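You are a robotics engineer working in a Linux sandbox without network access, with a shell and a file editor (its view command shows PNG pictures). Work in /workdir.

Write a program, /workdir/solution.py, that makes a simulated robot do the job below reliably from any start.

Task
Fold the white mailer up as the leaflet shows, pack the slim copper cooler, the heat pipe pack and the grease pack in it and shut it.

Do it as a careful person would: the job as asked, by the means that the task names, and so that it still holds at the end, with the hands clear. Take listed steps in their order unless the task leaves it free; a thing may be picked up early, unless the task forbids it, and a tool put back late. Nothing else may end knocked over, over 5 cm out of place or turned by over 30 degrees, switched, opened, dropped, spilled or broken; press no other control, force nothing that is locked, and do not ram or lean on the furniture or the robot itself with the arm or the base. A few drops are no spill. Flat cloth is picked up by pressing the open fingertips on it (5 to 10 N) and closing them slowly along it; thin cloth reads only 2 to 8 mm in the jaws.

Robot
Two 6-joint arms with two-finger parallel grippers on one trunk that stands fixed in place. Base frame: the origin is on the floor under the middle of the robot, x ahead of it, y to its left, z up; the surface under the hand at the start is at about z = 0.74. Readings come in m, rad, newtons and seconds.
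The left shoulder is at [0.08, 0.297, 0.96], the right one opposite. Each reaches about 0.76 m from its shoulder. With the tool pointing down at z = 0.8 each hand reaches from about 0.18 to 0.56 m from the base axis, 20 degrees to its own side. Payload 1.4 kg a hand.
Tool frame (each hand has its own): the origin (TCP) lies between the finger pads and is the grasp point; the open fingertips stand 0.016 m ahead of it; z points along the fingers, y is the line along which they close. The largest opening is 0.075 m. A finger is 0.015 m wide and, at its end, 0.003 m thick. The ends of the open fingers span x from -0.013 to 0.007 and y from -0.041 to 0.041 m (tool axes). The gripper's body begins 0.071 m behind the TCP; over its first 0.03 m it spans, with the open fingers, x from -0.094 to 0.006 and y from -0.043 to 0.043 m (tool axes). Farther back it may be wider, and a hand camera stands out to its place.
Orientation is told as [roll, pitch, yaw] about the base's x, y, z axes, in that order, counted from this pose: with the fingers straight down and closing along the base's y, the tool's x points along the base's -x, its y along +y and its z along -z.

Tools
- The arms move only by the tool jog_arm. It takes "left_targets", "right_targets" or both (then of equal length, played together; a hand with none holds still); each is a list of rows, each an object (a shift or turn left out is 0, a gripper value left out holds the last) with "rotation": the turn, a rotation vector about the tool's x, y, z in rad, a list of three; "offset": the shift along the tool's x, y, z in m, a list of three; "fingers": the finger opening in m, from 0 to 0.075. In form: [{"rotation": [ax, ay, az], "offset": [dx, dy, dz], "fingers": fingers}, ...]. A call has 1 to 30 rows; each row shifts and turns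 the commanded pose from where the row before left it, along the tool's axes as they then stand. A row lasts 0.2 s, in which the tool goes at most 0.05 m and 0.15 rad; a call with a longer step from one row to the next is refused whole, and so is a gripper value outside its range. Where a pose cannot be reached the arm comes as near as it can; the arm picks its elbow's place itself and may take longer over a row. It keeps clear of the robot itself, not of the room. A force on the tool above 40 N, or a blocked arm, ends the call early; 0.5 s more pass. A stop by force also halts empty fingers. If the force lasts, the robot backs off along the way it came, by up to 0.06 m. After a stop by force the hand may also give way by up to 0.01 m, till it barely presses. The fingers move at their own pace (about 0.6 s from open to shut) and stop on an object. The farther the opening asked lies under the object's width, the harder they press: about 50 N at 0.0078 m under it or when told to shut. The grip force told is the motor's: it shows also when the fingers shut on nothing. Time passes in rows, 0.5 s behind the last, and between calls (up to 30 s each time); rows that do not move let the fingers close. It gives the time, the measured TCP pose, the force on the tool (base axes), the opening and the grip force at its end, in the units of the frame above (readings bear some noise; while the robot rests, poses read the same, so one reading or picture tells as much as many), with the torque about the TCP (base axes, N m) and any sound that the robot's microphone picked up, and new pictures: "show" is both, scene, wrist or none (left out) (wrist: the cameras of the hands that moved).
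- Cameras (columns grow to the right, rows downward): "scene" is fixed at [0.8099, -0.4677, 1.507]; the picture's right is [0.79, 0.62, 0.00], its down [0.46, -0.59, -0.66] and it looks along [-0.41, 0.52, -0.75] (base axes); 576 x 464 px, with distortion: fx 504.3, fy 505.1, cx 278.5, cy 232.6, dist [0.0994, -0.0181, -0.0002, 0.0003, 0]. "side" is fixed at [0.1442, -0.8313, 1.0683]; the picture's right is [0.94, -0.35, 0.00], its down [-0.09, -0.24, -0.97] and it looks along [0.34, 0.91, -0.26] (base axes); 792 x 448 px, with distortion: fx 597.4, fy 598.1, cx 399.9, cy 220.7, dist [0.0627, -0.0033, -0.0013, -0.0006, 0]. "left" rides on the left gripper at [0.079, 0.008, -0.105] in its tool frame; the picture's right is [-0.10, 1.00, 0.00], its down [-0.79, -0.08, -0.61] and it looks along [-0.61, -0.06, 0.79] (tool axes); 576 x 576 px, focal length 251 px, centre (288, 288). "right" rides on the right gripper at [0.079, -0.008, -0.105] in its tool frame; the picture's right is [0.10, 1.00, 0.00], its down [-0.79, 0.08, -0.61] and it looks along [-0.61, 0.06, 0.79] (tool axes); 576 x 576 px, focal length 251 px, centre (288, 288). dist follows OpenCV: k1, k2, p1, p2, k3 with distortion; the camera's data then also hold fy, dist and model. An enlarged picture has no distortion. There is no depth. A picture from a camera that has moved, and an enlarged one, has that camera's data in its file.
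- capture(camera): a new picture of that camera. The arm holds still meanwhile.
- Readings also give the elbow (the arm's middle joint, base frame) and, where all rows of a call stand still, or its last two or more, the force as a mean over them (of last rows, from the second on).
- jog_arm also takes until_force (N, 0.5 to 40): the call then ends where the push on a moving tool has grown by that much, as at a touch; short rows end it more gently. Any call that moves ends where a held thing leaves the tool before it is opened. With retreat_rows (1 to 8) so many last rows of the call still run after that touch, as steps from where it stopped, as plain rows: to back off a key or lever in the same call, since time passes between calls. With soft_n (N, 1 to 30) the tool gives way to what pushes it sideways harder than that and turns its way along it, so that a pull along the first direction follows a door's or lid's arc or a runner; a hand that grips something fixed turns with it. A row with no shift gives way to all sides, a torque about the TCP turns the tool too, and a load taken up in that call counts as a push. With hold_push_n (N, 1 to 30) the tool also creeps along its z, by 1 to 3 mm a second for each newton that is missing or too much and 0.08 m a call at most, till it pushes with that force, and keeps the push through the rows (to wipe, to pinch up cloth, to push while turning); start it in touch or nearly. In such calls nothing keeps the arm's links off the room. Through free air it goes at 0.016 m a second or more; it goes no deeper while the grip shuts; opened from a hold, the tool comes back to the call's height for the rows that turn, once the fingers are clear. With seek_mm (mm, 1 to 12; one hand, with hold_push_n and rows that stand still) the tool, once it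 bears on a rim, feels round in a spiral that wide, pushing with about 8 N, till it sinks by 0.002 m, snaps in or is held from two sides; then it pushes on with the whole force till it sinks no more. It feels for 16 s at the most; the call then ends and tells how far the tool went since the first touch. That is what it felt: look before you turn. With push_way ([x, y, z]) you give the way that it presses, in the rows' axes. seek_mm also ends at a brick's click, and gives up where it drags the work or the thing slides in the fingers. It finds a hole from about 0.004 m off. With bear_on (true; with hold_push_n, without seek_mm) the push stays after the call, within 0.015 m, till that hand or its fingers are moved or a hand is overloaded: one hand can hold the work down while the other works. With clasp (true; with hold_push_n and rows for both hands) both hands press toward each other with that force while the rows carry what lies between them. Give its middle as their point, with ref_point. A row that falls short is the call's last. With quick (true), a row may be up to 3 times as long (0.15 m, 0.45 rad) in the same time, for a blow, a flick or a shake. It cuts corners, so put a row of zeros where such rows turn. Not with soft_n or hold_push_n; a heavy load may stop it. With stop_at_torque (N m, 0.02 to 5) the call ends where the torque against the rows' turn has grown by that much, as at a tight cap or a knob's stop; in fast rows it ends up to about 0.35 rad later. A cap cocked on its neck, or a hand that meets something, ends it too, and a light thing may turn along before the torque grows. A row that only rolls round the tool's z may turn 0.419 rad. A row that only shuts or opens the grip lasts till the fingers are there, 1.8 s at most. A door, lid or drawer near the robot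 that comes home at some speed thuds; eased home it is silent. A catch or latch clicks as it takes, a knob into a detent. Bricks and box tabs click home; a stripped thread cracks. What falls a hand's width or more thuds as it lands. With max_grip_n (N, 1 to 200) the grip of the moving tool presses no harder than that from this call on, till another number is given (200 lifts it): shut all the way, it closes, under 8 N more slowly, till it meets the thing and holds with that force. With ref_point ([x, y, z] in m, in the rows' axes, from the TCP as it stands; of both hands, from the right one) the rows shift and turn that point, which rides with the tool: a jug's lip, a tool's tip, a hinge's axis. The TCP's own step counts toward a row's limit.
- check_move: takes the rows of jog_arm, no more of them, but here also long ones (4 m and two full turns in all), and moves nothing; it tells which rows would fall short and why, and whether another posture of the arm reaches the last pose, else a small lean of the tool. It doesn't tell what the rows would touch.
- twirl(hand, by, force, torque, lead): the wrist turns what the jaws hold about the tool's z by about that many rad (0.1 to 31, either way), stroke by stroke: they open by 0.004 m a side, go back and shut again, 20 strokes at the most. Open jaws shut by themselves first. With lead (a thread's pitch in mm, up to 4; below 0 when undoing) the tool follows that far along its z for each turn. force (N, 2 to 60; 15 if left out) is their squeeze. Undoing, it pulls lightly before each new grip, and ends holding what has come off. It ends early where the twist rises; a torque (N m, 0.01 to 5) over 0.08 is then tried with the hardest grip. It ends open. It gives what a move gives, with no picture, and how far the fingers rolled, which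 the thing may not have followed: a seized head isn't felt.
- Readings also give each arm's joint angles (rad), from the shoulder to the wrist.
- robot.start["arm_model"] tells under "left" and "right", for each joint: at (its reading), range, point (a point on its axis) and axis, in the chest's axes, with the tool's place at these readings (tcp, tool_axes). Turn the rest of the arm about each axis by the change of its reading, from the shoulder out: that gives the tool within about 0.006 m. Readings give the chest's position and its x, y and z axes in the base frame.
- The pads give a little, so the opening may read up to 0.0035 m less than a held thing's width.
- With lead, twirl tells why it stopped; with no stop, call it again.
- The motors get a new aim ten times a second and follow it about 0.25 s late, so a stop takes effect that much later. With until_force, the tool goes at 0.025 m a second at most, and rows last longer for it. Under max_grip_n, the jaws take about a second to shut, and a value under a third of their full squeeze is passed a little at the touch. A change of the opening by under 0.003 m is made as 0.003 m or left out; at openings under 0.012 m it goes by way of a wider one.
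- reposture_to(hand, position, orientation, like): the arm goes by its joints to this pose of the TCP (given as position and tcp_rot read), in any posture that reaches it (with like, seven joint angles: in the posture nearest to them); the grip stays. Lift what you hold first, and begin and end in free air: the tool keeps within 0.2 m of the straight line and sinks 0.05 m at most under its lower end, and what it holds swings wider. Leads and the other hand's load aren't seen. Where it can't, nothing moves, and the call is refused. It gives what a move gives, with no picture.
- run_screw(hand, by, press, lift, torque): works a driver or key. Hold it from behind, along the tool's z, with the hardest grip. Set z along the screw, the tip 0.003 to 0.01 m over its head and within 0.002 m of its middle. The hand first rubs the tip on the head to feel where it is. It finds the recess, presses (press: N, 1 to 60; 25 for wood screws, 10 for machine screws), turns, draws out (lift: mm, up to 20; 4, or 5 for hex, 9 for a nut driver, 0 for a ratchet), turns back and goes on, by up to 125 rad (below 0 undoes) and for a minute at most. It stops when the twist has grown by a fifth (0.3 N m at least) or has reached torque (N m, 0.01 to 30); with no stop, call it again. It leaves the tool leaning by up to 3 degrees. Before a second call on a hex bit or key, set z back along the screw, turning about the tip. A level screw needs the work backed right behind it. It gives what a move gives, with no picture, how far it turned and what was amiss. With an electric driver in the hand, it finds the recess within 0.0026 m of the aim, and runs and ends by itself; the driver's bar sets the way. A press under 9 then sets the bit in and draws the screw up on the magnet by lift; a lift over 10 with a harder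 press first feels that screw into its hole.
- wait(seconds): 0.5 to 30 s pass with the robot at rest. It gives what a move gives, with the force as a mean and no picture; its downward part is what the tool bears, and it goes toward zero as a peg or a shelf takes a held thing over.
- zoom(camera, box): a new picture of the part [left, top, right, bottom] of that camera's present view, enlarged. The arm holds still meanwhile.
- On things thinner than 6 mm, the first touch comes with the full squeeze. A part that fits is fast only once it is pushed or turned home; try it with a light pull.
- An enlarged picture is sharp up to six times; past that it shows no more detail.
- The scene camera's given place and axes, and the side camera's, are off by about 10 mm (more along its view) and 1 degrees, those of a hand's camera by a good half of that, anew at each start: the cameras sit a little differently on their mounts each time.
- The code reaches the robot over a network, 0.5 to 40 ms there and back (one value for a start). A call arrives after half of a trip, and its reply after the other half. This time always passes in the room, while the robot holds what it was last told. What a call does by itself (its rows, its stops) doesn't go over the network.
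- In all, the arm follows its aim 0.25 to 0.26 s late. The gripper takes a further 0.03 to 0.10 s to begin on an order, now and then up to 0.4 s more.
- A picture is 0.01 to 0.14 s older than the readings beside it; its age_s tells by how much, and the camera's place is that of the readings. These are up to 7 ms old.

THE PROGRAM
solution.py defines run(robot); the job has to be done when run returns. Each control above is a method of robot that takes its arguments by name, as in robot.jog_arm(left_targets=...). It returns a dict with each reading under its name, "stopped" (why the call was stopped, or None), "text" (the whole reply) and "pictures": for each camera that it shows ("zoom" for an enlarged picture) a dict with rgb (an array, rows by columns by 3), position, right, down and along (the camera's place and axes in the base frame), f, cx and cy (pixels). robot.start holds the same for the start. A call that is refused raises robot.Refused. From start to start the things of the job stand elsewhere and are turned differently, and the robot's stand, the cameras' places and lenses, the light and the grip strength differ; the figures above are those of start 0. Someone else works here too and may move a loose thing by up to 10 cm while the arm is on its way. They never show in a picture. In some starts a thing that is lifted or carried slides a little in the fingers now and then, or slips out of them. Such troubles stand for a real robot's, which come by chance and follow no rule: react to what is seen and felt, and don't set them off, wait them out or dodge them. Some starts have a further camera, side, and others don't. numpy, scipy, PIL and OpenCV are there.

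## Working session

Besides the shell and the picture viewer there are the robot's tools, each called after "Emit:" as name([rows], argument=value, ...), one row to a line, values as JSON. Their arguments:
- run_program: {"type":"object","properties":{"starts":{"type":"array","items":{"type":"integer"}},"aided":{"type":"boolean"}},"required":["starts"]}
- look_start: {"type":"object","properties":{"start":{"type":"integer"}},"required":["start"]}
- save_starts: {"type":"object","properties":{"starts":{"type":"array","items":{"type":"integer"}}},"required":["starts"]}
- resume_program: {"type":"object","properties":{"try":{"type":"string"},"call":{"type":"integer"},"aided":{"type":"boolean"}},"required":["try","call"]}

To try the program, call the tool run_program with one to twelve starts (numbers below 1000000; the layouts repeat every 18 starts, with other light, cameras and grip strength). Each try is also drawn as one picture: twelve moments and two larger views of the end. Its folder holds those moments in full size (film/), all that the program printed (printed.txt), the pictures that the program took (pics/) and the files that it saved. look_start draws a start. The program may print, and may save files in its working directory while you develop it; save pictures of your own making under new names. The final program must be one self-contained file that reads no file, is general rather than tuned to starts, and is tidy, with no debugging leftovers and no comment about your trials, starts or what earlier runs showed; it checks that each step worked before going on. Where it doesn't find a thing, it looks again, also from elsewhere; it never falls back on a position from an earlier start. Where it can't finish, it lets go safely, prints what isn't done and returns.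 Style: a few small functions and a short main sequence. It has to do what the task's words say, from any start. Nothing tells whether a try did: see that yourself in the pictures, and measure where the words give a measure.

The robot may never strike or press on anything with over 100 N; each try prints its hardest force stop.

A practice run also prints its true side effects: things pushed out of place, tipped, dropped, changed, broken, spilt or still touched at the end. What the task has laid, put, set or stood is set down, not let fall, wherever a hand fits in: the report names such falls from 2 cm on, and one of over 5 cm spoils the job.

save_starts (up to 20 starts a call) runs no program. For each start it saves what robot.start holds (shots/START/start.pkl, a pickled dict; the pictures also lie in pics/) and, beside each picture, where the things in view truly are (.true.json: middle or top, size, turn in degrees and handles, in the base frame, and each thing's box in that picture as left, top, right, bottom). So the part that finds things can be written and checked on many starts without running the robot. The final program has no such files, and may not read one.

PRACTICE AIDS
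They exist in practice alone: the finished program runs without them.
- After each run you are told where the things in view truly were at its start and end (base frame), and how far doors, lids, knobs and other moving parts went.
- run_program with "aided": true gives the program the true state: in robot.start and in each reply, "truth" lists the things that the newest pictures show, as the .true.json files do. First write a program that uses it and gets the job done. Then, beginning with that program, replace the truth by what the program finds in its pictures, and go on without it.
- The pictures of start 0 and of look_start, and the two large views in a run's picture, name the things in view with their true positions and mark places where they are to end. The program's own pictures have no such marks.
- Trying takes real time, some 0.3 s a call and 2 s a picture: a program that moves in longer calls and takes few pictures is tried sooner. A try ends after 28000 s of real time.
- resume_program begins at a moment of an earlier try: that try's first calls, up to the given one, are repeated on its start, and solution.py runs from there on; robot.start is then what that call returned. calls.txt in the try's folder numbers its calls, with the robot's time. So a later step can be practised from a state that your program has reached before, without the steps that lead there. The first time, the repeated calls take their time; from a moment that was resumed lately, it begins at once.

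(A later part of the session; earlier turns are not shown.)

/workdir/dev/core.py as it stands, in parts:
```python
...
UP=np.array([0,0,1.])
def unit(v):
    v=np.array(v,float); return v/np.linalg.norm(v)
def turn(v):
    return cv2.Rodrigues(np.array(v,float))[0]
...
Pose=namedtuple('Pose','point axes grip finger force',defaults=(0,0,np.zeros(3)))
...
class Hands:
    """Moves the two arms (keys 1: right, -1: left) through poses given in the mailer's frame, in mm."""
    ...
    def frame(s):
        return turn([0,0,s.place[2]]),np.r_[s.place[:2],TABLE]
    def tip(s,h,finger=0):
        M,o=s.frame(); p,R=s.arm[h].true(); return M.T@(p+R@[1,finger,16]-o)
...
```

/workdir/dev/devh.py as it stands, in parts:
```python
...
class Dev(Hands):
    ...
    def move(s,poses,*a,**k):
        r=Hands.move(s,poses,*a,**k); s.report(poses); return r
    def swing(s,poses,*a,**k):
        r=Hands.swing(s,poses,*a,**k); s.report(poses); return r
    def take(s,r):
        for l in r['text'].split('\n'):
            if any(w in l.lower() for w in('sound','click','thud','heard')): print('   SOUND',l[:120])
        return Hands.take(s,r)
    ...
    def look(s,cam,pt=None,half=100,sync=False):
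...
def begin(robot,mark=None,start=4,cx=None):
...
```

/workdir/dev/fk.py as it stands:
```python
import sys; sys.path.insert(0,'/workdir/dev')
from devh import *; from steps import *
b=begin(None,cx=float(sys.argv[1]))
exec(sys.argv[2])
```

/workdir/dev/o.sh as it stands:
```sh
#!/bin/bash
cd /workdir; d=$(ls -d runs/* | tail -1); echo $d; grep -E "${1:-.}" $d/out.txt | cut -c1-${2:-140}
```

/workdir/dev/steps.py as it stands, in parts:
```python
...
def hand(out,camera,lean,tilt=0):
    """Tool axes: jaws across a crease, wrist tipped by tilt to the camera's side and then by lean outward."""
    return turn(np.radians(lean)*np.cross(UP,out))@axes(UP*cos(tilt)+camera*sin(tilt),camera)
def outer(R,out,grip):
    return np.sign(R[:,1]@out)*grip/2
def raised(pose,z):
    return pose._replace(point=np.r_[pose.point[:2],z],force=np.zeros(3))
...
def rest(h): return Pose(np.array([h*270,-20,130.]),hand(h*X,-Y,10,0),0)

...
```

Emit:
run_program(starts=[4], aided=true)

```text
start 4: the program ran to its end; ended at 16 s after 27 calls; force stops 0; side effects: none; picture: runs/065_start4/film.png
truly, at the start (base frame, m): white mailer middle [0.359, 0.013, 0.741], turned -90.0 degrees; slim copper cooler middle [0.464, 0.322, 0.748], turned 128.0 degrees; white mailer inside top [0.363, 0.013, 0.743], turned -90.0 degrees; heat pipe pack middle [0.448, -0.297, 0.748], turned -32.0 degrees; grease pack middle [0.633, 0.233, 0.748], turned -173.0 degrees; white mailer right outer wall middle [0.358, -0.115, 0.741], turned to -0.0 degrees (shut 90.0, open 0.0); white mailer right front ear middle [0.269, -0.101, 0.741], turned to -0.0 degrees (shut 90.0, open 0.0); white mailer right wall top middle [0.358, -0.152, 0.741], turned to 0.0 degrees (shut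 90.0, open 0.0); white mailer right inner wall middle [0.358, -0.189, 0.741], turned to 0.0 degrees (shut 90.0, open 0.0); white mailer right back ear middle [0.448, -0.103, 0.741], turned to 0.0 degrees (shut 90.0, open 0.0); white mailer front wall middle [0.269, 0.014, 0.741], turned to 0.0 degrees (shut 90.0, open 0.0); white mailer back wall middle [0.45, 0.012, 0.741], turned to -0.0 degrees (shut 90.0, open 0.0); white mailer right lid wing middle [0.538, -0.096, 0.741], turned to 0.0 degrees (shut 90.0, open 0.0); white mailer left front ear middle [0.271, 0.129, 0.741], turned to -0.0 degrees (shut 90.0, open 0.0); white mailer lid middle [0.539, 0.011, 0.741], turned to -0.0 degrees (shut 90.0, open 0.0); white mailer left outer wall middle [0.361, 0.14, 0.741], turned to -0.0 degrees (shut 90.0, open 0.0)
truly, at the end (base frame, m): white mailer middle [0.346, 0.039, 0.742], turned -66.0 degrees; slim copper cooler middle [0.464, 0.322, 0.748], turned 128.0 degrees; white mailer inside top [0.349, 0.04, 0.743], turned -66.0 degrees; heat pipe pack middle [0.448, -0.297, 0.748], turned -32.0 degrees; grease pack middle [0.633, 0.236, 0.748], turned -177.0 degrees; white mailer left back ear middle [0.38, 0.18, 0.742], turned to 0.0 degrees (shut 90.0, open 0.0); white mailer right back ear middle [0.474, -0.03, 0.742], turned to 0.0 degrees (shut 90.0, open 0.0); white mailer right outer wall middle [0.398, -0.078, 0.742], turned to 0.0 degrees (shut 90.0, open 0.0); white mailer left outer wall middle [0.293, 0.155, 0.742], turned to 0.0 degrees (shut 90.0, open 0.0); white mailer back wall middle [0.428, 0.076, 0.741], turned to -0.0 degrees (shut 90.0, open 0.0); white mailer right wall top middle [0.413, -0.112, 0.742], turned to 0.0 degrees (shut 90.0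, open 0.0); white mailer left wall top middle [0.278, 0.189, 0.742], turned to 0.0 degrees (shut 90.0, open 0.0); white mailer left lid wing middle [0.465, 0.21, 0.742], turned to 0.0 degrees (shut 90.0, open 0.0); white mailer right inner wall middle [0.428, -0.145, 0.742], turned to 0.0 degrees (shut 90.0, open 0.0); white mailer right front ear middle [0.311, -0.103, 0.742], turned to 0.0 degrees (shut 90.0, open 0.0); white mailer left inner wall middle [0.263, 0.223, 0.742], turned to 0.0 degrees (shut 90.0, open 0.0)
truly, parts that move: white mailer right outer wall turns from 90 (shut) to 0 (open) degrees: -0 at the start, -0 to -0 on the way, 0 at the end; white mailer right front ear turns from 90 (shut) to 0 (open) degrees: -0 at the start, -0 to -0 on the way, 0 at the end; white mailer right wall top turns from 90 (shut) to 0 (open) degrees: 0 at the start, 0 to 0 on the way, 0 at the end; white mailer right inner wall turns from 90 (shut) to 0 (open) degrees: 0 at the start, 0 to 0 on the way, 0 at the end; white mailer right back ear turns from 90 (shut) to 0 (open) degrees: 0 at the start, 0 to 0 on the way, 0 at the end; white mailer front wall turns from 90 (shut) to 0 (open) degrees: 0 at the start, 0 to 0 on the way, 0 at the end; white mailer back wall turns from 90 (shut) to 0 (open) degrees: -0 at the start, -0 to -0 on the way, -0 at the end; white mailer right lid wing turns from 90 (shut) to 0 (open) degrees: 0 at the start, 0 to 0 on the way, 0 at the end
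```

```bash
cd /workdir; dev/o.sh
```

```text
runs/065_start4
R [68.  6. 60.] e [ 0.8 -1.4 -2.2] F [-0.  1.  3.] w 0.0/42 t 4
L [-68.  84.  60.] e [ 3.5 -5.4 -0.8] F [-0.  1.  3.] w 0.0/44 t 4
R [68.  6.  8.] e [ 0.5 -0.4 -0.9] F [ 2. -6.  3.] w 0.0/42 t 6
L [-68.  84.   8.] e [ 1.7 -1.9  0.3] F [-0. -5.  0.] w 0.0/44 t 6
R [68.  6.  2.] e [ 1.1 -0.7 -0.7] F [-2.  3. 10.] w 0.0/41 t 7
L [-68.  84.   2.] e [ 2.  -4.9  0.1] F [-0.  0.  8.] w 0.0/45 t 7
  >> e01  | ([0.359, 0.013, 0.741], -90.0, 0)
R [62. 15.  2.] e [-0.2  2.5  0.1] F [ 4. -8.  6.] w 0.0/42 t 8
L [-84.  71.   2.] e [4.5 5.2 0.9] F [5. 9. 4.] w 0.0/44 t 8
{1: array([ 0.1, -0.3,  0.1]), -1: array([-0.9, -0.8,  0.4])}
  >> e02  | ([0.361, 0.018, 0.741], -87.0, 0)
R [54. 25.  2.] e [-3.8  0.1  0.9] F [ 5. -8.  4.] w 0.0/42 t 10
L [-98.  57.   2.] e [1.9 1.9 0.4] F [5. 8. 4.] w 0.0/45 t 10
{1: array([ 0.8, -0.4,  0.3]), -1: array([-1.3, -1.1,  0.6])}
  >> e03  | ([0.356, 0.025, 0.741], -82.0, 0)
R [45. 35.  2.] e [-1.4 -0.5  0.5] F [ 4. -8.  4.] w 0.0/42 t 11
L [-111.   43.    2.] e [3.1 0.9 0.4] F [3. 9. 3.] w 0.0/44 t 11
{1: array([ 1. , -0.3,  0.2]), -1: array([-1.9, -1.2,  0.8])}
  >> e04  | ([0.352, 0.029, 0.742], -77.0, 0)
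R [34. 45.  2.] e [ 0.4 -0.7  0.1] F [ 6. -7.  5.] w 0.0/42 t 12
L [-122.   29.    2.] e [ 2.3 -1.5  0.3] F [3. 8. 4.] w 0.0/44 t 12
{1: array([ 0.9, -0.2,  0.1]), -1: array([-2.3, -1. ,  0.8])}
  >> e05  | ([0.348, 0.033, 0.741], -71.0, 0)
R [20. 55.  2.] e [ 0.5 -0.   0.6] F [ 7. -9.  5.] w 0.0/42 t 13
L [-130.   15.    2.] e [-0.5 -3.6  0.3] F [4. 8. 3.] w 0.0/44 t 13
{1: array([ 0.7, -0.1, -0. ]), -1: array([-2.2, -0.5,  0.4])}
  >> e06  | ([0.346, 0.039, 0.742], -66.0, 0)
R [21. 55. 60.] e [ 1.9 -2.9 -6.3] F [-0. -1. -4.] w 0.0/42 t 16
L [-131.   11.   60.] e [ 3.5 -4.1  0.9] F [-1.  1. -5.] w 0.0/45 t 16
  >> e07  | ([0.346, 0.039, 0.742], -66.0, 0)
```

```bash
cd /workdir; cat > solution.py <<'EOF'
import sys; sys.path.insert(0,'/workdir/dev')
from devh import *; from steps import *
def stroke(b,a0,a1,press,step,lean=22,grip=0,mu=.85,r=100):
    def pt(h,t): return turn([0,0,np.radians(a0+(a1-a0)*t)])@[h*r,0,2.]+[0,45,0]
    def at(h,t,press,drag=0):
        R=hand(h*X,-Y,lean,0)
        return Pose(pt(h,t),R,grip,outer(R,h*X,grip),-press*UP+drag*unit(pt(h,t+.01)-pt(h,t)))
    b.verbose=False
    b.swing({h:[raised(at(h,0,0),40)] for h in(1,-1)})
    b.move({h:[raised(at(h,0,0),8)] for h in(1,-1)},settle=1)
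    b.move({h:[at(h,0,0),at(h,0,press)] for h in(1,-1)},8); k={h:at(h,0,0).finger for h in(1,-1)}
    ang=lambda:np.degrees(np.arctan2(*(b.tip(1,k[1])-b.tip(-1,k[-1]))[1::-1])); u=ang()
    b.move({h:[at(h,t,press,mu*press) for t in np.linspace(0,1,5)] for h in(1,-1)},step)
    print('press',press,'step',step,'lean',lean,grip,'tips turned',round(ang()-u,1),[b.arm[h].force for h in(1,-1)])
    here={h:at(h,1,0)._replace(point=b.tip(h,k[h])) for h in(1,-1)}
    b.move({h:[here[h]._replace(force=-press*UP),here[h],raised(here[h],40)] for h in(1,-1)},10); b.look('scene')
def run(robot):
    b=begin(robot)
    stroke(b,15,-15,4,25); stroke(b,-15,15,8,25); stroke(b,15,-15,8,6); stroke(b,-15,15,2,25); stroke(b,15,-15,5,25,35,40); stroke(b,-15,15,5,25,5,40);  stroke(b,15,-15,5,25,50,0)
EOF
```

```text
(no output)
```

Emit:
run_program(starts=[4], aided=true)

```text
start 4: the program ran to its end; ended at 64 s after 91 calls; force stops 0; side effects: none; picture: runs/066_start4/film.png
truly, at the start (base frame, m): white mailer middle [0.359, 0.013, 0.741], turned -90.0 degrees; slim copper cooler middle [0.464, 0.322, 0.748], turned 128.0 degrees; white mailer inside top [0.363, 0.013, 0.743], turned -90.0 degrees; heat pipe pack middle [0.448, -0.297, 0.748], turned -32.0 degrees; grease pack middle [0.633, 0.233, 0.748], turned -173.0 degrees; white mailer right outer wall middle [0.358, -0.115, 0.741], turned to -0.0 degrees (shut 90.0, open 0.0); white mailer right front ear middle [0.269, -0.101, 0.741], turned to -0.0 degrees (shut 90.0, open 0.0); white mailer right wall top middle [0.358, -0.152, 0.741], turned to 0.0 degrees (shut 90.0, open 0.0); white mailer right inner wall middle [0.358, -0.189, 0.741], turned to 0.0 degrees (shut 90.0, open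 0.0); white mailer right back ear middle [0.448, -0.103, 0.741], turned to 0.0 degrees (shut 90.0, open 0.0); white mailer front wall middle [0.269, 0.014, 0.741], turned to 0.0 degrees (shut 90.0, open 0.0); white mailer back wall middle [0.45, 0.012, 0.741], turned to -0.0 degrees (shut 90.0, open 0.0); white mailer right lid wing middle [0.538, -0.096, 0.741], turned to 0.0 degrees (shut 90.0, open 0.0); white mailer left front ear middle [0.271, 0.129, 0.741], turned to -0.0 degrees (shut 90.0, open 0.0); white mailer lid middle [0.539, 0.011, 0.741], turned to -0.0 degrees (shut 90.0, open 0.0); white mailer left outer wall middle [0.361, 0.14, 0.741], turned to -0.0 degrees (shut 90.0, open 0.0)
truly, at the end (base frame, m): white mailer middle [0.255, 0.042, 0.742], turned -104.0 degrees; slim copper cooler middle [0.464, 0.322, 0.748], turned 128.0 degrees; white mailer inside top [0.259, 0.041, 0.743], turned -104.0 degrees; heat pipe pack middle [0.448, -0.297, 0.748], turned -32.0 degrees; grease pack middle [0.633, 0.233, 0.748], turned -173.0 degrees; white mailer left lid wing middle [0.456, 0.101, 0.742], turned to -0.0 degrees (shut 90.0, open 0.0); white mailer right lid wing middle [0.402, -0.107, 0.742], turned to 0.0 degrees (shut 90.0, open 0.0); white mailer right back ear middle [0.313, -0.092, 0.742], turned to 0.1 degrees (shut 90.0, open 0.0); white mailer left back ear middle [0.37, 0.131, 0.742], turned to 0.0 degrees (shut 90.0, open 0.0); white mailer back wall middle [0.343, 0.019, 0.742], turned to -0.0 degrees (shut 90.0, open 0.0); white mailer lid middle [0.429, -0.003, 0.742], turned to 0.0 degrees (shut 90.0, open 0.0); white mailer right outer wall middle [0.224, -0.082, 0.742], turned to 0.0 degrees (shut 90.0, open 0.0); white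 mailer right wall top middle [0.214, -0.118, 0.742], turned to -0.0 degrees (shut 90.0, open 0.0); white mailer left outer wall middle [0.287, 0.165, 0.742], turned to 0.0 degrees (shut 90.0, open 0.0); white mailer left wall top middle [0.296, 0.202, 0.742], turned to 0.0 degrees (shut 90.0, open 0.0); white mailer tuck flap middle [0.512, -0.024, 0.742], turned to 0.0 degrees (shut 90.0, open 0.0)
truly, parts that move: white mailer right outer wall turns from 90 (shut) to 0 (open) degrees: -0 at the start, -0 to -0 on the way, 0 at the end; white mailer right front ear turns from 90 (shut) to 0 (open) degrees: -0 at the start, -0 to -0 on the way, -0 at the end; white mailer right wall top turns from 90 (shut) to 0 (open) degrees: 0 at the start, 0 to 0 on the way, -0 at the end; white mailer right inner wall turns from 90 (shut) to 0 (open) degrees: 0 at the start, 0 to 0 on the way, 0 at the end; white mailer right back ear turns from 90 (shut) to 0 (open) degrees: 0 at the start, 0 to 0.1 on the way, 0.1 at the end; white mailer front wall turns from 90 (shut) to 0 (open) degrees: 0 at the start, 0 to 0 on the way, 0 at the end; white mailer back wall turns from 90 (shut) to 0 (open) degrees: -0 at the start, -0 to -0 on the way, -0 at the end; white mailer right lid wing turns from 90 (shut) to 0 (open) degrees: 0 at the start, 0 to 0 on the way, 0 at the end
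```

```bash
cd /workdir; dev/o.sh
```

```text
runs/066_start4
press 4 step 25 lean 22 0 tips turned -33.9 [array([8.3, 0.1, 3.1]), array([-9.7,  2. ,  5.2])]
  >> e01  | ([0.339, 0.036, 0.742], -107.0, 0)
press 8 step 25 lean 22 0 tips turned 37.5 [array([-8.3, -3.2,  6. ]), array([8.4, 3.1, 9.5])]
  >> e02  | ([0.324, -0.003, 0.742], -82.0, 0)
press 8 step 6 lean 22 0 tips turned -34.5 [array([ 8.7, -2.1,  7.5]), array([-10.4,   2.3,   7.1])]
  >> e03  | ([0.321, 0.044, 0.742], -110.0, 0)
press 2 step 25 lean 22 0 tips turned 31.9 [array([-8.5, -1.4,  3. ]), array([7.5, 0. , 1.5])]
  >> e04  | ([0.302, 0.017, 0.742], -95.0, 0)
press 5 step 25 lean 35 40 tips turned -33.3 [array([ 8.3, -2.1,  4.3]), array([-9.9,  1.9,  6.3])]
  >> e05  | ([0.291, 0.056, 0.742], -113.0, 0)
press 5 step 25 lean 5 40 tips turned 30.1 [array([-11.8,  -4.4,   5.1]), array([ 9.9, -1.4,  6.5])]
  >> e06  | ([0.272, 0.021, 0.742], -97.0, 0)
press 5 step 25 lean 50 0 tips turned -38.1 [array([ 7.1, -1.5,  0.2]), array([-6.5,  0.6,  5.5])]
  >> e07  | ([0.255, 0.042, 0.742], -104.0, 0)
```

```bash
cd /workdir; cat > solution.py <<'EOF'
import sys; sys.path.insert(0,'/workdir/dev')
from devh import *; from steps import *
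def stroke(b,da,shift,press,step=12,lean=15,grip=0,mu=.85,pts={1:(215,0),-1:(-215,0)}):
    c=np.r_[np.mean(list(pts.values()),0),0]
    def pt(h,t): return turn([0,0,np.radians(da*t)])@(np.r_[pts[h],2.]-c)+c+t*np.r_[shift,0]
    F=b.frame()[0].T@turn([0,0,-np.pi/2])
    def at(h,t,press,drag=0):
        return Pose(pt(h,t),F@hand(h*X,-Y,lean,-5),grip,0,-press*UP+drag*unit(pt(h,t+.01)-pt(h,t)))
    b.verbose=False
    b.swing({h:[raised(at(h,0,0),40)] for h in(1,-1)})
    b.move({h:[raised(at(h,0,0),8)] for h in(1,-1)},settle=1)
    b.move({h:[at(h,0,0),at(h,0,press)] for h in(1,-1)},8); u={h:b.tip(h) for h in(1,-1)}
    b.move({h:[at(h,t,press,mu*press) for t in np.linspace(0,1,5)] for h in(1,-1)},step); v={h:b.tip(h) for h in(1,-1)}; F=[b.arm[h].force for h in(1,-1)]
    here={h:at(h,1,0)._replace(point=b.tip(h)) for h in(1,-1)}; M,o=b.frame()
    b.move({h:[here[h]._replace(force=-press*UP),here[h],raised(here[h],40)] for h in(1,-1)},10); b.look('scene',sync=True); M1,o1=b.frame()
    print('press',press,'da',da,shift,F)
    for h in(1,-1): print('    tip',v[h]-u[h],'card',M.T@(M1@u[h]+o1-o)-u[h])
def run(robot):
    b=begin(robot)
    stroke(b,-15,(0,0),7); stroke(b,15,(0,0),7); stroke(b,0,(0,35),7); stroke(b,0,(0,-35),7); stroke(b,0,(-30,0),7); stroke(b,0,(0,35),12);  stroke(b,0,(0,-35),4); stroke(b,-15,(0,0),12); 
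EOF
```

```text
(no output)
```

Emit:
run_program(starts=[4], aided=true)

```text
start 4: the program crashed; ended at 9 s after 10 calls; force stops 0; side effects: parcel right inner is still touched; parcel left inner is still touched; picture: runs/067_start4/film.png
truly, at the start (base frame, m): white mailer middle [0.359, 0.013, 0.741], turned -90.0 degrees; slim copper cooler middle [0.464, 0.322, 0.748], turned 128.0 degrees; white mailer inside top [0.363, 0.013, 0.743], turned -90.0 degrees; heat pipe pack middle [0.448, -0.297, 0.748], turned -32.0 degrees; grease pack middle [0.633, 0.233, 0.748], turned -173.0 degrees; white mailer right outer wall middle [0.358, -0.115, 0.741], turned to -0.0 degrees (shut 90.0, open 0.0); white mailer right front ear middle [0.269, -0.101, 0.741], turned to -0.0 degrees (shut 90.0, open 0.0); white mailer right wall top middle [0.358, -0.152, 0.741], turned to 0.0 degrees (shut 90.0, open 0.0); white mailer right inner wall middle [0.358, -0.189, 0.741], turned to 0.0 degrees (shut 90.0, open 0.0); white mailer right back ear middle [0.448, -0.103, 0.741], turned to 0.0 degrees (shut 90.0, open 0.0); white mailer front wall middle [0.269, 0.014, 0.741], turned to 0.0 degrees (shut 90.0, open 0.0); white mailer back wall middle [0.45, 0.012, 0.741], turned to -0.0 degrees (shut 90.0, open 0.0); white mailer right lid wing middle [0.538, -0.096, 0.741], turned to 0.0 degrees (shut 90.0, open 0.0); white mailer left front ear middle [0.271, 0.129, 0.741], turned to -0.0 degrees (shut 90.0, open 0.0); white mailer lid middle [0.539, 0.011, 0.741], turned to -0.0 degrees (shut 90.0, open 0.0); white mailer left outer wall middle [0.361, 0.14, 0.741], turned to -0.0 degrees (shut 90.0, open 0.0)
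truly, at the end (base frame, m): white mailer middle [0.342, 0.023, 0.742], turned -102.0 degrees; slim copper cooler middle [0.464, 0.322, 0.748], turned 128.0 degrees; white mailer inside top [0.346, 0.022, 0.743], turned -102.0 degrees; heat pipe pack middle [0.448, -0.297, 0.748], turned -32.0 degrees; grease pack middle [0.633, 0.233, 0.748], turned -173.0 degrees; white mailer right inner wall middle [0.3, -0.174, 0.741], turned to 0.0 degrees (shut 90.0, open 0.0); white mailer left inner wall middle [0.385, 0.22, 0.741], turned to 0.0 degrees (shut 90.0, open 0.0); white mailer right wall top middle [0.307, -0.139, 0.741], turned to -0.0 degrees (shut 90.0, open 0.0); white mailer left wall top middle [0.377, 0.184, 0.741], turned to -0.0 degrees (shut 90.0, open 0.0); white mailer right outer wall middle [0.315, -0.102, 0.742], turned to -0.0 degrees (shut 90.0, open 0.0); white mailer left outer wall middle [0.369, 0.147, 0.742], turned to -0.0 degrees (shut 90.0, open 0.0); white mailer left back ear middle [0.453, 0.116, 0.742], turned to 0.0 degrees (shut 90.0, open 0.0); white mailer right front ear middle [0.231, -0.071, 0.742], turned to 0.0 degrees (shut 90.0, open 0.0); white mailer right back ear middle [0.405, -0.109, 0.742], turned to 0.0 degrees (shut 90.0, open 0.0); white mailer left front ear middle [0.279, 0.154, 0.742], turned to 0.0 degrees (shut 90.0, open 0.0); white mailer left lid wing middle [0.54, 0.09, 0.742], turned to 0.0 degrees (shut 90.0, open 0.0)
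truly, parts that move: white mailer right outer wall turns from 90 (shut) to 0 (open) degrees: -0 at the start, -0 to -0 on the way, -0 at the end; white mailer right front ear turns from 90 (shut) to 0 (open) degrees: -0 at the start, -0 to -0 on the way, 0 at the end; white mailer right wall top turns from 90 (shut) to 0 (open) degrees: 0 at the start, 0 to 0 on the way, -0 at the end; white mailer right inner wall turns from 90 (shut) to 0 (open) degrees: 0 at the start, 0 to 0 on the way, 0 at the end; white mailer right back ear turns from 90 (shut) to 0 (open) degrees: 0 at the start, 0 to 0 on the way, 0 at the end; white mailer front wall turns from 90 (shut) to 0 (open) degrees: 0 at the start, 0 to 0 on the way, 0 at the end; white mailer back wall turns from 90 (shut) to 0 (open) degrees: -0 at the start, -0 to -0 on the way, -0 at the end; white mailer right lid wing turns from 90 (shut) to 0 (open) degrees: 0 at the start, 0 to 0 on the way, 0 at the end
Traceback (most recent call last):
  File "solution.py", line 20, in run
    stroke(b,-15,(0,0),7); stroke(b,15,(0,0),7); stroke(b,0,(0,35),7); stroke(b,0,(0,-35),7); stroke(b,0,(-30,0),7); stroke(b,0,(0,35),12);  stroke(b,0,(0,-35),4); stroke(b,-15,(0,0),12);
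    ~~~~~~^^^^^^^^^^^^^^^
  File "solution.py", line 15, in stroke
    b.move({h:[here[h]._replace(force=-press*UP),here[h],raised(here[h],40)] for h in(1,-1)},10); b.look('scene',sync=True); M1,o1=b.frame()
    ~~~~~~^^^^^^^^^^^^^^^^^^^^^^^^^^^^^^^^^^^^^^^^^^^^^^^^^^^^^^^^^^^^^^^^^^^^^^^^^^^^^^^^^^^^^^
  File "/workdir/dev/devh.py", line 43, in move
    r=Hands.move(s,poses,*a,**k); s.report(poses); return r
  File "/workdir/dev/core.py", line 157, in move
    return s.play({h:s.line(h,p,step) for h,p in poses.items()},settle,**options)
                     ~~~~~~^^^^^^^^^^
  File "/workdir/dev/core.py", line 146, in line
    p1,R1=s.target(pose); tip=tip_of(pose); f0,a.push=a.push,s.frame()[0]@pose.force
          ~~~~~~~~^^^^^^
  File "/workdir/dev/core.py", line 142, in target
    M,o=s.frame(); R=M@pose.axes; return o+M@np.array(pose.point,float)-R@tip_of(pose),R
                     ~^~~~~~~~~~
ValueError: matmul: Input operand 1 has a mismatch in its core dimension 0, with gufunc signature (n?,k),(k,m?)->(n?,m?) (size 2 is different from 3)
```

```bash
cd /workdir; dev/o.sh
```

```text
runs/067_start4
```

```bash
cd /workdir; sed -i 's/; F=\[b.arm\[h\].force/; G=[b.arm[h].force/; s/da,shift,F)/da,shift,G)/' solution.py
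```

```text
(no output)
```

Emit:
run_program(starts=[4], aided=true)

```text
start 4: the program ran to its end; ended at 75 s after 104 calls; force stops 0; side effects: none; picture: runs/068_start4/film.png
truly, at the start (base frame, m): white mailer middle [0.359, 0.013, 0.741], turned -90.0 degrees; slim copper cooler middle [0.464, 0.322, 0.748], turned 128.0 degrees; white mailer inside top [0.363, 0.013, 0.743], turned -90.0 degrees; heat pipe pack middle [0.448, -0.297, 0.748], turned -32.0 degrees; grease pack middle [0.633, 0.233, 0.748], turned -173.0 degrees; white mailer right outer wall middle [0.358, -0.115, 0.741], turned to -0.0 degrees (shut 90.0, open 0.0); white mailer right front ear middle [0.269, -0.101, 0.741], turned to -0.0 degrees (shut 90.0, open 0.0); white mailer right wall top middle [0.358, -0.152, 0.741], turned to 0.0 degrees (shut 90.0, open 0.0); white mailer right inner wall middle [0.358, -0.189, 0.741], turned to 0.0 degrees (shut 90.0, open 0.0); white mailer right back ear middle [0.448, -0.103, 0.741], turned to 0.0 degrees (shut 90.0, open 0.0); white mailer front wall middle [0.269, 0.014, 0.741], turned to 0.0 degrees (shut 90.0, open 0.0); white mailer back wall middle [0.45, 0.012, 0.741], turned to -0.0 degrees (shut 90.0, open 0.0); white mailer right lid wing middle [0.538, -0.096, 0.741], turned to 0.0 degrees (shut 90.0, open 0.0); white mailer left front ear middle [0.271, 0.129, 0.741], turned to -0.0 degrees (shut 90.0, open 0.0); white mailer lid middle [0.539, 0.011, 0.741], turned to -0.0 degrees (shut 90.0, open 0.0); white mailer left outer wall middle [0.361, 0.14, 0.741], turned to -0.0 degrees (shut 90.0, open 0.0)
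truly, at the end (base frame, m): white mailer middle [0.241, 0.047, 0.742], turned -103.0 degrees; slim copper cooler middle [0.464, 0.322, 0.748], turned 128.0 degrees; white mailer inside top [0.245, 0.046, 0.743], turned -103.0 degrees; heat pipe pack middle [0.448, -0.297, 0.748], turned -32.0 degrees; grease pack middle [0.633, 0.233, 0.748], turned -173.0 degrees; white mailer right inner wall middle [0.197, -0.15, 0.741], turned to -0.0 degrees (shut 90.0, open 0.0); white mailer right wall top middle [0.205, -0.114, 0.741], turned to 0.0 degrees (shut 90.0, open 0.0); white mailer left inner wall middle [0.285, 0.244, 0.742], turned to 0.0 degrees (shut 90.0, open 0.0); white mailer left wall top middle [0.277, 0.208, 0.742], turned to -0.0 degrees (shut 90.0, open 0.0); white mailer right outer wall middle [0.213, -0.078, 0.741], turned to -0.0 degrees (shut 90.0, open 0.0); white mailer left back ear middle [0.353, 0.14, 0.742], turned to 0.0 degrees (shut 90.0, open 0.0); white mailer left outer wall middle [0.269, 0.171, 0.742], turned to 0.0 degrees (shut 90.0, open 0.0); white mailer right front ear middle [0.129, -0.046, 0.741], turned to 0.0 degrees (shut 90.0, open 0.0); white mailer right back ear middle [0.303, -0.085, 0.742], turned to 0.0 degrees (shut 90.0, open 0.0); white mailer left lid wing middle [0.439, 0.112, 0.742], turned to 0.0 degrees (shut 90.0, open 0.0); white mailer left front ear middle [0.179, 0.179, 0.741], turned to 0.0 degrees (shut 90.0, open 0.0)
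truly, parts that move: white mailer right outer wall turns from 90 (shut) to 0 (open) degrees: -0 at the start, -0 to -0 on the way, -0 at the end; white mailer right front ear turns from 90 (shut) to 0 (open) degrees: -0 at the start, -0 to -0 on the way, 0 at the end; white mailer right wall top turns from 90 (shut) to 0 (open) degrees: 0 at the start, 0 to 0 on the way, 0 at the end; white mailer right inner wall turns from 90 (shut) to 0 (open) degrees: 0 at the start, 0 to 0.1 on the way, -0 at the end; white mailer right back ear turns from 90 (shut) to 0 (open) degrees: 0 at the start, 0 to 0 on the way, 0 at the end; white mailer front wall turns from 90 (shut) to 0 (open) degrees: 0 at the start, 0 to 0 on the way, 0 at the end; white mailer back wall turns from 90 (shut) to 0 (open) degrees: -0 at the start, -0 to -0 on the way, -0 at the end; white mailer right lid wing turns from 90 (shut) to 0 (open) degrees: 0 at the start, 0 to 0 on the way, 0 at the end
```

```bash
cd /workdir; dev/o.sh
```

```text
runs/068_start4
  >> e01  | ([0.342, 0.023, 0.742], -102.0, 0)
press 7 da -15 (0, 0) [array([ 6.9, -1.5,  5.5]), array([-9.7,  1.9,  5.2])]
    tip [-14.1 -72.6   2. ] card [-14.2 -60.3   0. ]
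    tip [ 8.2 67.6  0.9] card [-5.9 25.5  0. ]
  >> e02  | ([0.328, 0.017, 0.742], -91.0, 0)
press 7 da 15 (0, 0) [array([-8.4, -0.3,  6. ]), array([8.1, 2.5, 7.8])]
    tip [-11.3  72.9   0.9] card [ 5.1 28.8  0. ]
    tip [ 16.3 -67.    1.3] card [ 12.8 -53.4   0. ]
  >> e03  | ([0.34, 0.016, 0.742], -91.0, 0)
press 7 da 0 (0, 35) [array([-8.9,  1. ,  4.9]), array([-8.5, -1.2,  5.1])]
    tip [ 3.1 56.1  0.4] card [ 0.8 12.   0. ]
    tip [-3.  50.7  1. ] card [ 0.8 12.   0. ]
  >> e04  | ([0.301, 0.016, 0.742], -91.0, 0)
press 7 da 0 (0, -35) [array([ 8. , -2.2,  8.5]), array([6.8, 2.9, 8.3])]
    tip [ -1.  -47.8   1.5] card [  0.7 -39.    0. ]
    tip [  1.7 -45.4   1.4] card [  0.7 -39.    0. ]
  >> e05  | ([0.299, 0.044, 0.742], -90.0, 0)
press 7 da 0 (-30, 0) [array([-4.9, -5.5,  7. ]), array([-4.6, -3.4,  9.3])]
    tip [-38.   1.   1.] card [-28.    1.3   0. ]
    tip [-33.2  -3.4   0.9] card [-27.9  -6.2   0. ]
  >> e06  | ([0.315, 0.044, 0.742], -90.0, 0)
press 12 da 0 (0, 35) [array([-10. ,  -0.2,   8.4]), array([-8.2, -1.1,  7.5])]
    tip [ 2.3 65.9  0.6] card [ 0. 16.  0.]
    tip [-3.9 72.8  1.1] card [ 0. 16.  0.]
  >> e07  | ([0.286, 0.044, 0.742], -90.0, 0)
press 4 da 0 (0, -35) [array([ 7.4, -1.4,  3.7]), array([8.9, 0.5, 5.1])]
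    tip [ -1.  -38.6   1.4] card [  0. -29.   0.]
    tip [ -0.6 -31.1   0.6] card [  0. -29.   0.]
  >> e08  | ([0.241, 0.047, 0.742], -103.0, 0)
press 12 da -15 (0, 0) [array([ 4.4, -0.1, -1.6]), array([-10.1,   3.7,   6.5])]
    tip [   2.  -112.7   -0.7] card [ -9.2 -93.6   0. ]
    tip [ 5.5 74.5 -0.7] card [2.9 3.3 0. ]
```

```bash
cd /workdir; cat > solution.py <<'EOF'
import sys; sys.path.insert(0,'/workdir/dev')
from devh import *; from steps import *
def stroke(b,dy,press,lean,tilt,mu,step=8,cam=-Y,out=X,**opt):
    h=1; F=b.frame()[0].T@turn([0,0,-np.pi/2]); d=F@Y*np.sign(dy)
    at=lambda t,press,drag=0:Pose(np.array([0,35,2.])+d*abs(dy)*t,F@hand(out,cam,lean,tilt),0,0,-press*UP+drag*d)
    b.verbose=False
    b.swing({h:[raised(at(0,0),40)],-h:[rest(-h)]})
    b.move({h:[raised(at(0,0),8)]},settle=1)
    b.move({h:[at(0,0),at(0,press)]},8); u=b.tip(h); G=[b.arm[h].force]
    for t in(.5,1):
        b.move({h:[at(t,press,mu*press)]},step,**opt); v=b.tip(h); G.append(b.arm[h].force)
    here=at(1,0)._replace(point=b.tip(h)); M,o=b.frame()
    b.move({h:[here._replace(force=-press*UP),here,raised(here,40)]},10); b.look('scene',sync=True); M1,o1=b.frame()
    print('dy',dy,'press',press,'lean',lean,'tilt',tilt,'mu',mu,opt,*G,'tip',v-u,'card',M.T@(M1@u+o1-o)-u)
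def run(robot):
    b=begin(robot)
    stroke(b,35,8,0,0,.5); stroke(b,-25,8,0,0,.5); stroke(b,35,8,0,20,.5); stroke(b,-25,8,0,20,.5); stroke(b,35,8,0,-15,.5);  stroke(b,-25,8,0,-15,.5)
    stroke(b,35,8,0,0,.5,hold_push_n=8); stroke(b,-25,8,0,0,.5); stroke(b,35,8,0,0,.5,cam=X,out=-Y); stroke(b,35,8,25,0,.5,cam=X,out=-Y)
EOF
```

```text
(no output)
```

Emit:
run_program(starts=[4], aided=true)

```text
start 4: the program ran to its end; ended at 104 s after 150 calls; force stops 0; side effects: none; picture: runs/069_start4/film.png
truly, at the start (base frame, m): white mailer middle [0.359, 0.013, 0.741], turned -90.0 degrees; slim copper cooler middle [0.464, 0.322, 0.748], turned 128.0 degrees; white mailer inside top [0.363, 0.013, 0.743], turned -90.0 degrees; heat pipe pack middle [0.448, -0.297, 0.748], turned -32.0 degrees; grease pack middle [0.633, 0.233, 0.748], turned -173.0 degrees; white mailer right outer wall middle [0.358, -0.115, 0.741], turned to -0.0 degrees (shut 90.0, open 0.0); white mailer right front ear middle [0.269, -0.101, 0.741], turned to -0.0 degrees (shut 90.0, open 0.0); white mailer right wall top middle [0.358, -0.152, 0.741], turned to 0.0 degrees (shut 90.0, open 0.0); white mailer right inner wall middle [0.358, -0.189, 0.741], turned to 0.0 degrees (shut 90.0, open 0.0); white mailer right back ear middle [0.448, -0.103, 0.741], turned to 0.0 degrees (shut 90.0, open 0.0); white mailer front wall middle [0.269, 0.014, 0.741], turned to 0.0 degrees (shut 90.0, open 0.0); white mailer back wall middle [0.45, 0.012, 0.741], turned to -0.0 degrees (shut 90.0, open 0.0); white mailer right lid wing middle [0.538, -0.096, 0.741], turned to 0.0 degrees (shut 90.0, open 0.0); white mailer left front ear middle [0.271, 0.129, 0.741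], turned to -0.0 degrees (shut 90.0, open 0.0); white mailer lid middle [0.539, 0.011, 0.741], turned to -0.0 degrees (shut 90.0, open 0.0); white mailer left outer wall middle [0.361, 0.14, 0.741], turned to -0.0 degrees (shut 90.0, open 0.0)
truly, at the end (base frame, m): white mailer middle [0.437, 0.009, 0.741], turned -96.0 degrees; slim copper cooler middle [0.464, 0.322, 0.748], turned 128.0 degrees; white mailer inside top [0.441, 0.008, 0.743], turned -96.0 degrees; heat pipe pack middle [0.448, -0.297, 0.748], turned -32.0 degrees; grease pack middle [0.633, 0.233, 0.748], turned -173.0 degrees; white mailer back wall middle [0.527, 0.0, 0.741], turned to -0.0 degrees (shut 90.0, open 0.0); white mailer front wall middle [0.347, 0.017, 0.742], turned to 0.0 degrees (shut 90.0, open 0.0); white mailer right back ear middle [0.515, -0.114, 0.742], turned to 0.0 degrees (shut 90.0, open 0.0); white mailer left back ear middle [0.537, 0.115, 0.742], turned to 0.1 degrees (shut 90.0, open 0.0); white mailer right outer wall middle [0.425, -0.118, 0.742], turned to 0.0 degrees (shut 90.0, open 0.0); white mailer left outer wall middle [0.449, 0.136, 0.742], turned to 0.0 degrees (shut 90.0, open 0.0); white mailer lid middle [0.616, -0.008, 0.742], turned to 0.0 degrees (shut 90.0, open 0.0); white mailer left inner wall middle [0.456, 0.209, 0.742], turned to 0.0 degrees (shut 90.0, open 0.0); white mailer right wall top middle [0.421, -0.155, 0.742], turned to 0.0 degrees (shut 90.0, open 0.0); white mailer right front ear middle [0.337, -0.097, 0.742], turned to 0.0 degrees (shut 90.0, open 0.0); white mailer left front ear middle [0.359, 0.132, 0.742], turned to 0.0 degrees (shut 90.0, open 0.0)
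truly, parts that move: white mailer right outer wall turns from 90 (shut) to 0 (open) degrees: -0 at the start, -0 to -0 on the way, 0 at the end; white mailer right front ear turns from 90 (shut) to 0 (open) degrees: -0 at the start, -0 to -0 on the way, 0 at the end; white mailer right wall top turns from 90 (shut) to 0 (open) degrees: 0 at the start, 0 to 0 on the way, 0 at the end; white mailer right inner wall turns from 90 (shut) to 0 (open) degrees: 0 at the start, 0 to 0 on the way, 0 at the end; white mailer right back ear turns from 90 (shut) to 0 (open) degrees: 0 at the start, 0 to 0 on the way, 0 at the end; white mailer front wall turns from 90 (shut) to 0 (open) degrees: 0 at the start, 0 to 0 on the way, 0 at the end; white mailer back wall turns from 90 (shut) to 0 (open) degrees: -0 at the start, -0 to -0 on the way, -0 at the end; white mailer right lid wing turns from 90 (shut) to 0 (open) degrees: 0 at the start, 0 to 0 on the way, 0 at the end
```

```bash
cd /workdir; dev/o.sh . 200
```

```text
runs/069_start4
  >> e01  | ([0.382, 0.009, 0.741], -91.0, 0)
dy 35 press 8 lean 0 tilt 0 mu 0.5 {} [ 1.7  1.1 12.6] [-10.3  -5.6   8.5] [-10.9  -6.9   9.3] tip [ 7.9 30.6  0.2] card [ 3.8 23.   0. ]
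  >> e02  | ([0.366, 0.01, 0.741], -91.0, 0)
dy -25 press 8 lean 0 tilt 0 mu 0.5 {} [-0.9 -1.  12.9] [11.2  3.5  9.5] [11.3  4.7  9.7] tip [ -2.4 -20.6   1.3] card [ -0.9 -16.    0. ]
  >> e03  | ([0.387, 0.009, 0.742], -90.0, 0)
dy 35 press 8 lean 0 tilt 20 mu 0.5 {} [-0.3 -0.2 12.5] [-9.5 -3.5 11.4] [-11.2  -5.2  10.6] tip [ 4.6 28.9  0.2] card [ 0.8 21.   0. ]
  >> e04  | ([0.382, 0.01, 0.741], -90.0, 0)
dy -25 press 8 lean 0 tilt 20 mu 0.5 {} [ 3.   2.2 13.9] [8.9 3.4 8.3] [9.6 3.1 7.5] tip [-1.7 -7.6  1.7] card [-1. -5.  0.]
   UNREACHABLE 1 [ 0. 35. 40.] 31.2 [36. 87.  5. 81. 81. 36.]
   UNREACHABLE 1 [ 0. 35.  8.] 18.8 [36. 91.  5. 81. 81. 35.]
   UNREACHABLE 1 [ 0. 35.  2.] 15.1 [36. 89. 11. 81. 81. 35.]
   UNREACHABLE 1 [ 0. 35.  2.] 15.1 [36. 89. 11. 81. 81. 35.]
   UNREACHABLE 1 [-0. 52.  2.] 22.7 [35. 89. 11. 81. 82. 35.]
   UNREACHABLE 1 [-0. 70.  2.] 30.3 [34. 88. 11. 81. 82. 34.]
   UNREACHABLE 1 [  8.  54. -17.] 19.8 [34. 91. 10. 81. 82. 34.]
   UNREACHABLE 1 [  8.  54. -17.] 19.8 [34. 91. 10. 81. 82. 34.]
   UNREACHABLE 1 [ 8. 54. 40.] 32.9 [34. 85. 10. 81. 82. 34.]
  >> e05  | ([0.4, 0.004, 0.741], -91.0, 0)
dy 35 press 8 lean 0 tilt -15 mu 0.5 {} [-1.8 -1.3 18.4] [-9.1 -1.5  8.3] [-1.   2.9  2.3] tip [ 21.8   0.9 -15.5] card [ 5.8 18.1  0. ]
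   UNREACHABLE 1 [ 0. 35. 40.] 28.2 [34. 84. 12. 81. 82. 34.]
   UNREACHABLE 1 [ 0. 35.  8.] 21.7 [34. 87. 12. 81. 82. 34.]
   UNREACHABLE 1 [ 0. 35.  2.] 21.8 [34. 89. 10. 81. 82. 34.]
   UNREACHABLE 1 [ 0. 35.  2.] 21.8 [34. 89. 10. 81. 82. 34.]
   UNREACHABLE 1 [ 0. 23.  2.] 16.1 [35. 89. 11. 81. 82. 35.]
   UNREACHABLE 1 [ 0. 10.  2.] 8.3 [36. 90. 10. 81. 81. 35.]
   UNREACHABLE 1 [-12.  39.   2.] 26.1 [35. 89. 10. 81. 82. 35.]
   UNREACHABLE 1 [-12.  39.   2.] 26.1 [35. 89. 10. 81. 82. 35.]
   UNREACHABLE 1 [-12.  39.  40.] 33.8 [35. 85. 10. 81. 82. 35.]
  >> e06  | ([0.403, 0.008, 0.741], -92.0, 0)
dy -25 press 8 lean 0 tilt -15 mu 0.5 {} [-4.7 -4.2 16.6] [-4.  -9.  19.4] [-1.2 -8.9 15.6] tip [-3.2 -2.4  1.3] card [-2.9  3.2  0. ]
   UNREACHABLE 1 [-1. 70.  2.] 7.1 [35. 80. 25. 72. 90. 36.]
  >> e07  | ([0.407, 0.006, 0.741], -92.0, 0)
dy 35 press 8 lean 0 tilt 0 mu 0.5 {'hold_push_n': 8} [ 4.6  3.4 13.7] [-13.7  -4.1   9.6] [3.4 6.9 7.7] tip [ 3.9 19.4  0.7] card [1.9 4.1 0. ]
  >> e08  | ([0.394, 0.008, 0.741], -92.0, 0)
dy -25 press 8 lean 0 tilt 0 mu 0.5 {} [ 8.1  6.3 13.4] [9.  1.5 9.9] [10.8  3.7  9.6] tip [ -1.6 -18.2   1.4] card [ -1.5 -13.1   0. ]
  >> e09  | ([0.41, 0.006, 0.741], -93.0, 0)
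dy 35 press 8 lean 0 tilt 0 mu 0.5 {} [-0.9 -1.  13.4] [-13.3  -7.6   9.5] [-13.7  -5.3   9.9] tip [ 3.7 26.9  0.3] card [ 2.  16.1  0. ]
  >> e10  | ([0.437, 0.009, 0.741], -96.0, 0)
dy 35 press 8 lean 25 tilt 0 mu 0.5 {} [-2.7 -2.9 14.5] [-10.1  -3.5   9.6] [-11.9  -6.3  11. ] tip [-1.1 37.1  1.3] card [-2.7 26.8  0. ]
```

```bash
cd /workdir; cat > dev/survey0.py <<'EOF'
from steps import *
LOOKS=[(130,290,250,0,0,0),(150,400,250,0,25,0),(380,420,230,10,25,0),(380,290,240,10,5,0),(240,350,100,0,0,0),(220,400,130,-15,15,0),(100,450,110,5,40,0),(150,400,90,40,10,0),(120,300,100,50,-10,0),(150,290,110,15,12,80),(130,390,150,25,25,90),(120,400,180,25,10,-40)]
def look_pose(h,x,y,z,lean,tilt,roll):
    return Pose(np.array([h*x,y,z]),hand(h*X,-Y,lean,tilt)@turn([0,0,-h*np.radians(roll)]),75)
EOF
python3 dev/fk.py 360 "
from survey0 import *
b.place=np.array([0,0,-np.pi/2]); b.angle={k:0 for k in PANELS}
for L in LOOKS: b.swing({h:[look_pose(h,*L)] for h in(1,-1)}); print(look_pose(1,*L).axes[:,0])
print(b.time)"
```

```text
R [130 290 250] q [33, 10, 87, 81, 90, 33] 
L [-130  290  250] q [33, 9, 88, 79, 90, 35] 
[ 0. -1.  0.]
R [150 400 250] q [27, 7, 91, 57, 101, 26] 
L [-150  400  250] q [28, 6, 93, 56, 102, 27] 
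[ 0.  -0.9 -0.4]
R [380 420 230] q [-20, 8, 96, 53, 74, -13] 
L [-380  420  230] q [-20, 6, 97, 52, 73, -13] 
[-0.1 -0.9 -0.4]
R [380 290 240] q [-24, 0, 100, 77, 80, -23] 
L [-380  290  240] q [-25, -1, 101, 76, 79, -23] 
[-0.  -1.  -0.1]
R [240 350 100] q [11, 19, 111, 48, 90, 11] 
L [-240  350  100] q [11, 18, 112, 46, 90, 13] 
[ 0. -1.  0.]
R [220 400 130] q [22, 18, 104, 46, 109, 19] 
L [-220  400  130] q [22, 17, 106, 44, 110, 20] 
[ 0.1 -1.  -0.2]
R [100 450 110] q [32, 16, 119, 5, 107, 30] 
L [-100  450  110] q [33, 16, 120, 3, 108, 30] 
[-0.1 -0.8 -0.6]
R [150 400  90] q [5, 24, 118, 19, 52, 16] 
L [-150  400   90] q [5, 23, 120, 17, 52, 17] 
[-0.1 -1.  -0.1]
R [120 300 100] q [9, 26, 121, 35, 39, 3] 
L [-120  300  100] q [9, 24, 123, 33, 40, 5] 
[ 0.1 -1.   0.1]
R [150 290 110] q [38, -6, 136, 28, 86, -39] 
L [-150  290  110] q [39, -7, 137, 27, 87, -37] 
[ 0.9 -0.2 -0.3]
R [130 390 150] q [30, -2, 129, 16, 84, -51] 
L [-130  390  150] q [31, -3, 130, 15, 84, -50] 
[ 0.9 -0.  -0.4]
R [120 400 180] q [13, 13, 106, 42, 69, 59] 
L [-120  400  180] q [13, 12, 108, 40, 69, 60] 
[-0.6 -0.8  0.2]
26.200000000000003
```

```bash
cd /workdir; cat > solution.py <<'EOF'
import sys; sys.path.insert(0,'/workdir/dev')
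from survey0 import *
import pickle
def run(robot):
    sys.stdout=open('out.txt','w')
    b=Hands(robot,robot.start); b.place=np.array([0,0,-np.pi/2]); log=[]
    for L in LOOKS:
        b.swing({h:[look_pose(h,*L)] for h in(1,-1)})
        for h in(1,-1):
            a=b.arm[h]; q=a.q.copy(); r=b.take(robot.capture(camera=a.name)); print(h,np.degrees(a.q-q).round(2),r['pictures'][a.name]['age_s'])
            log.append((h,a.q.copy(),r['pictures'][a.name],r.get('truth')))
    pickle.dump((robot.start,log),open('log.pkl','wb'))
EOF
```

```text
(no output)
```

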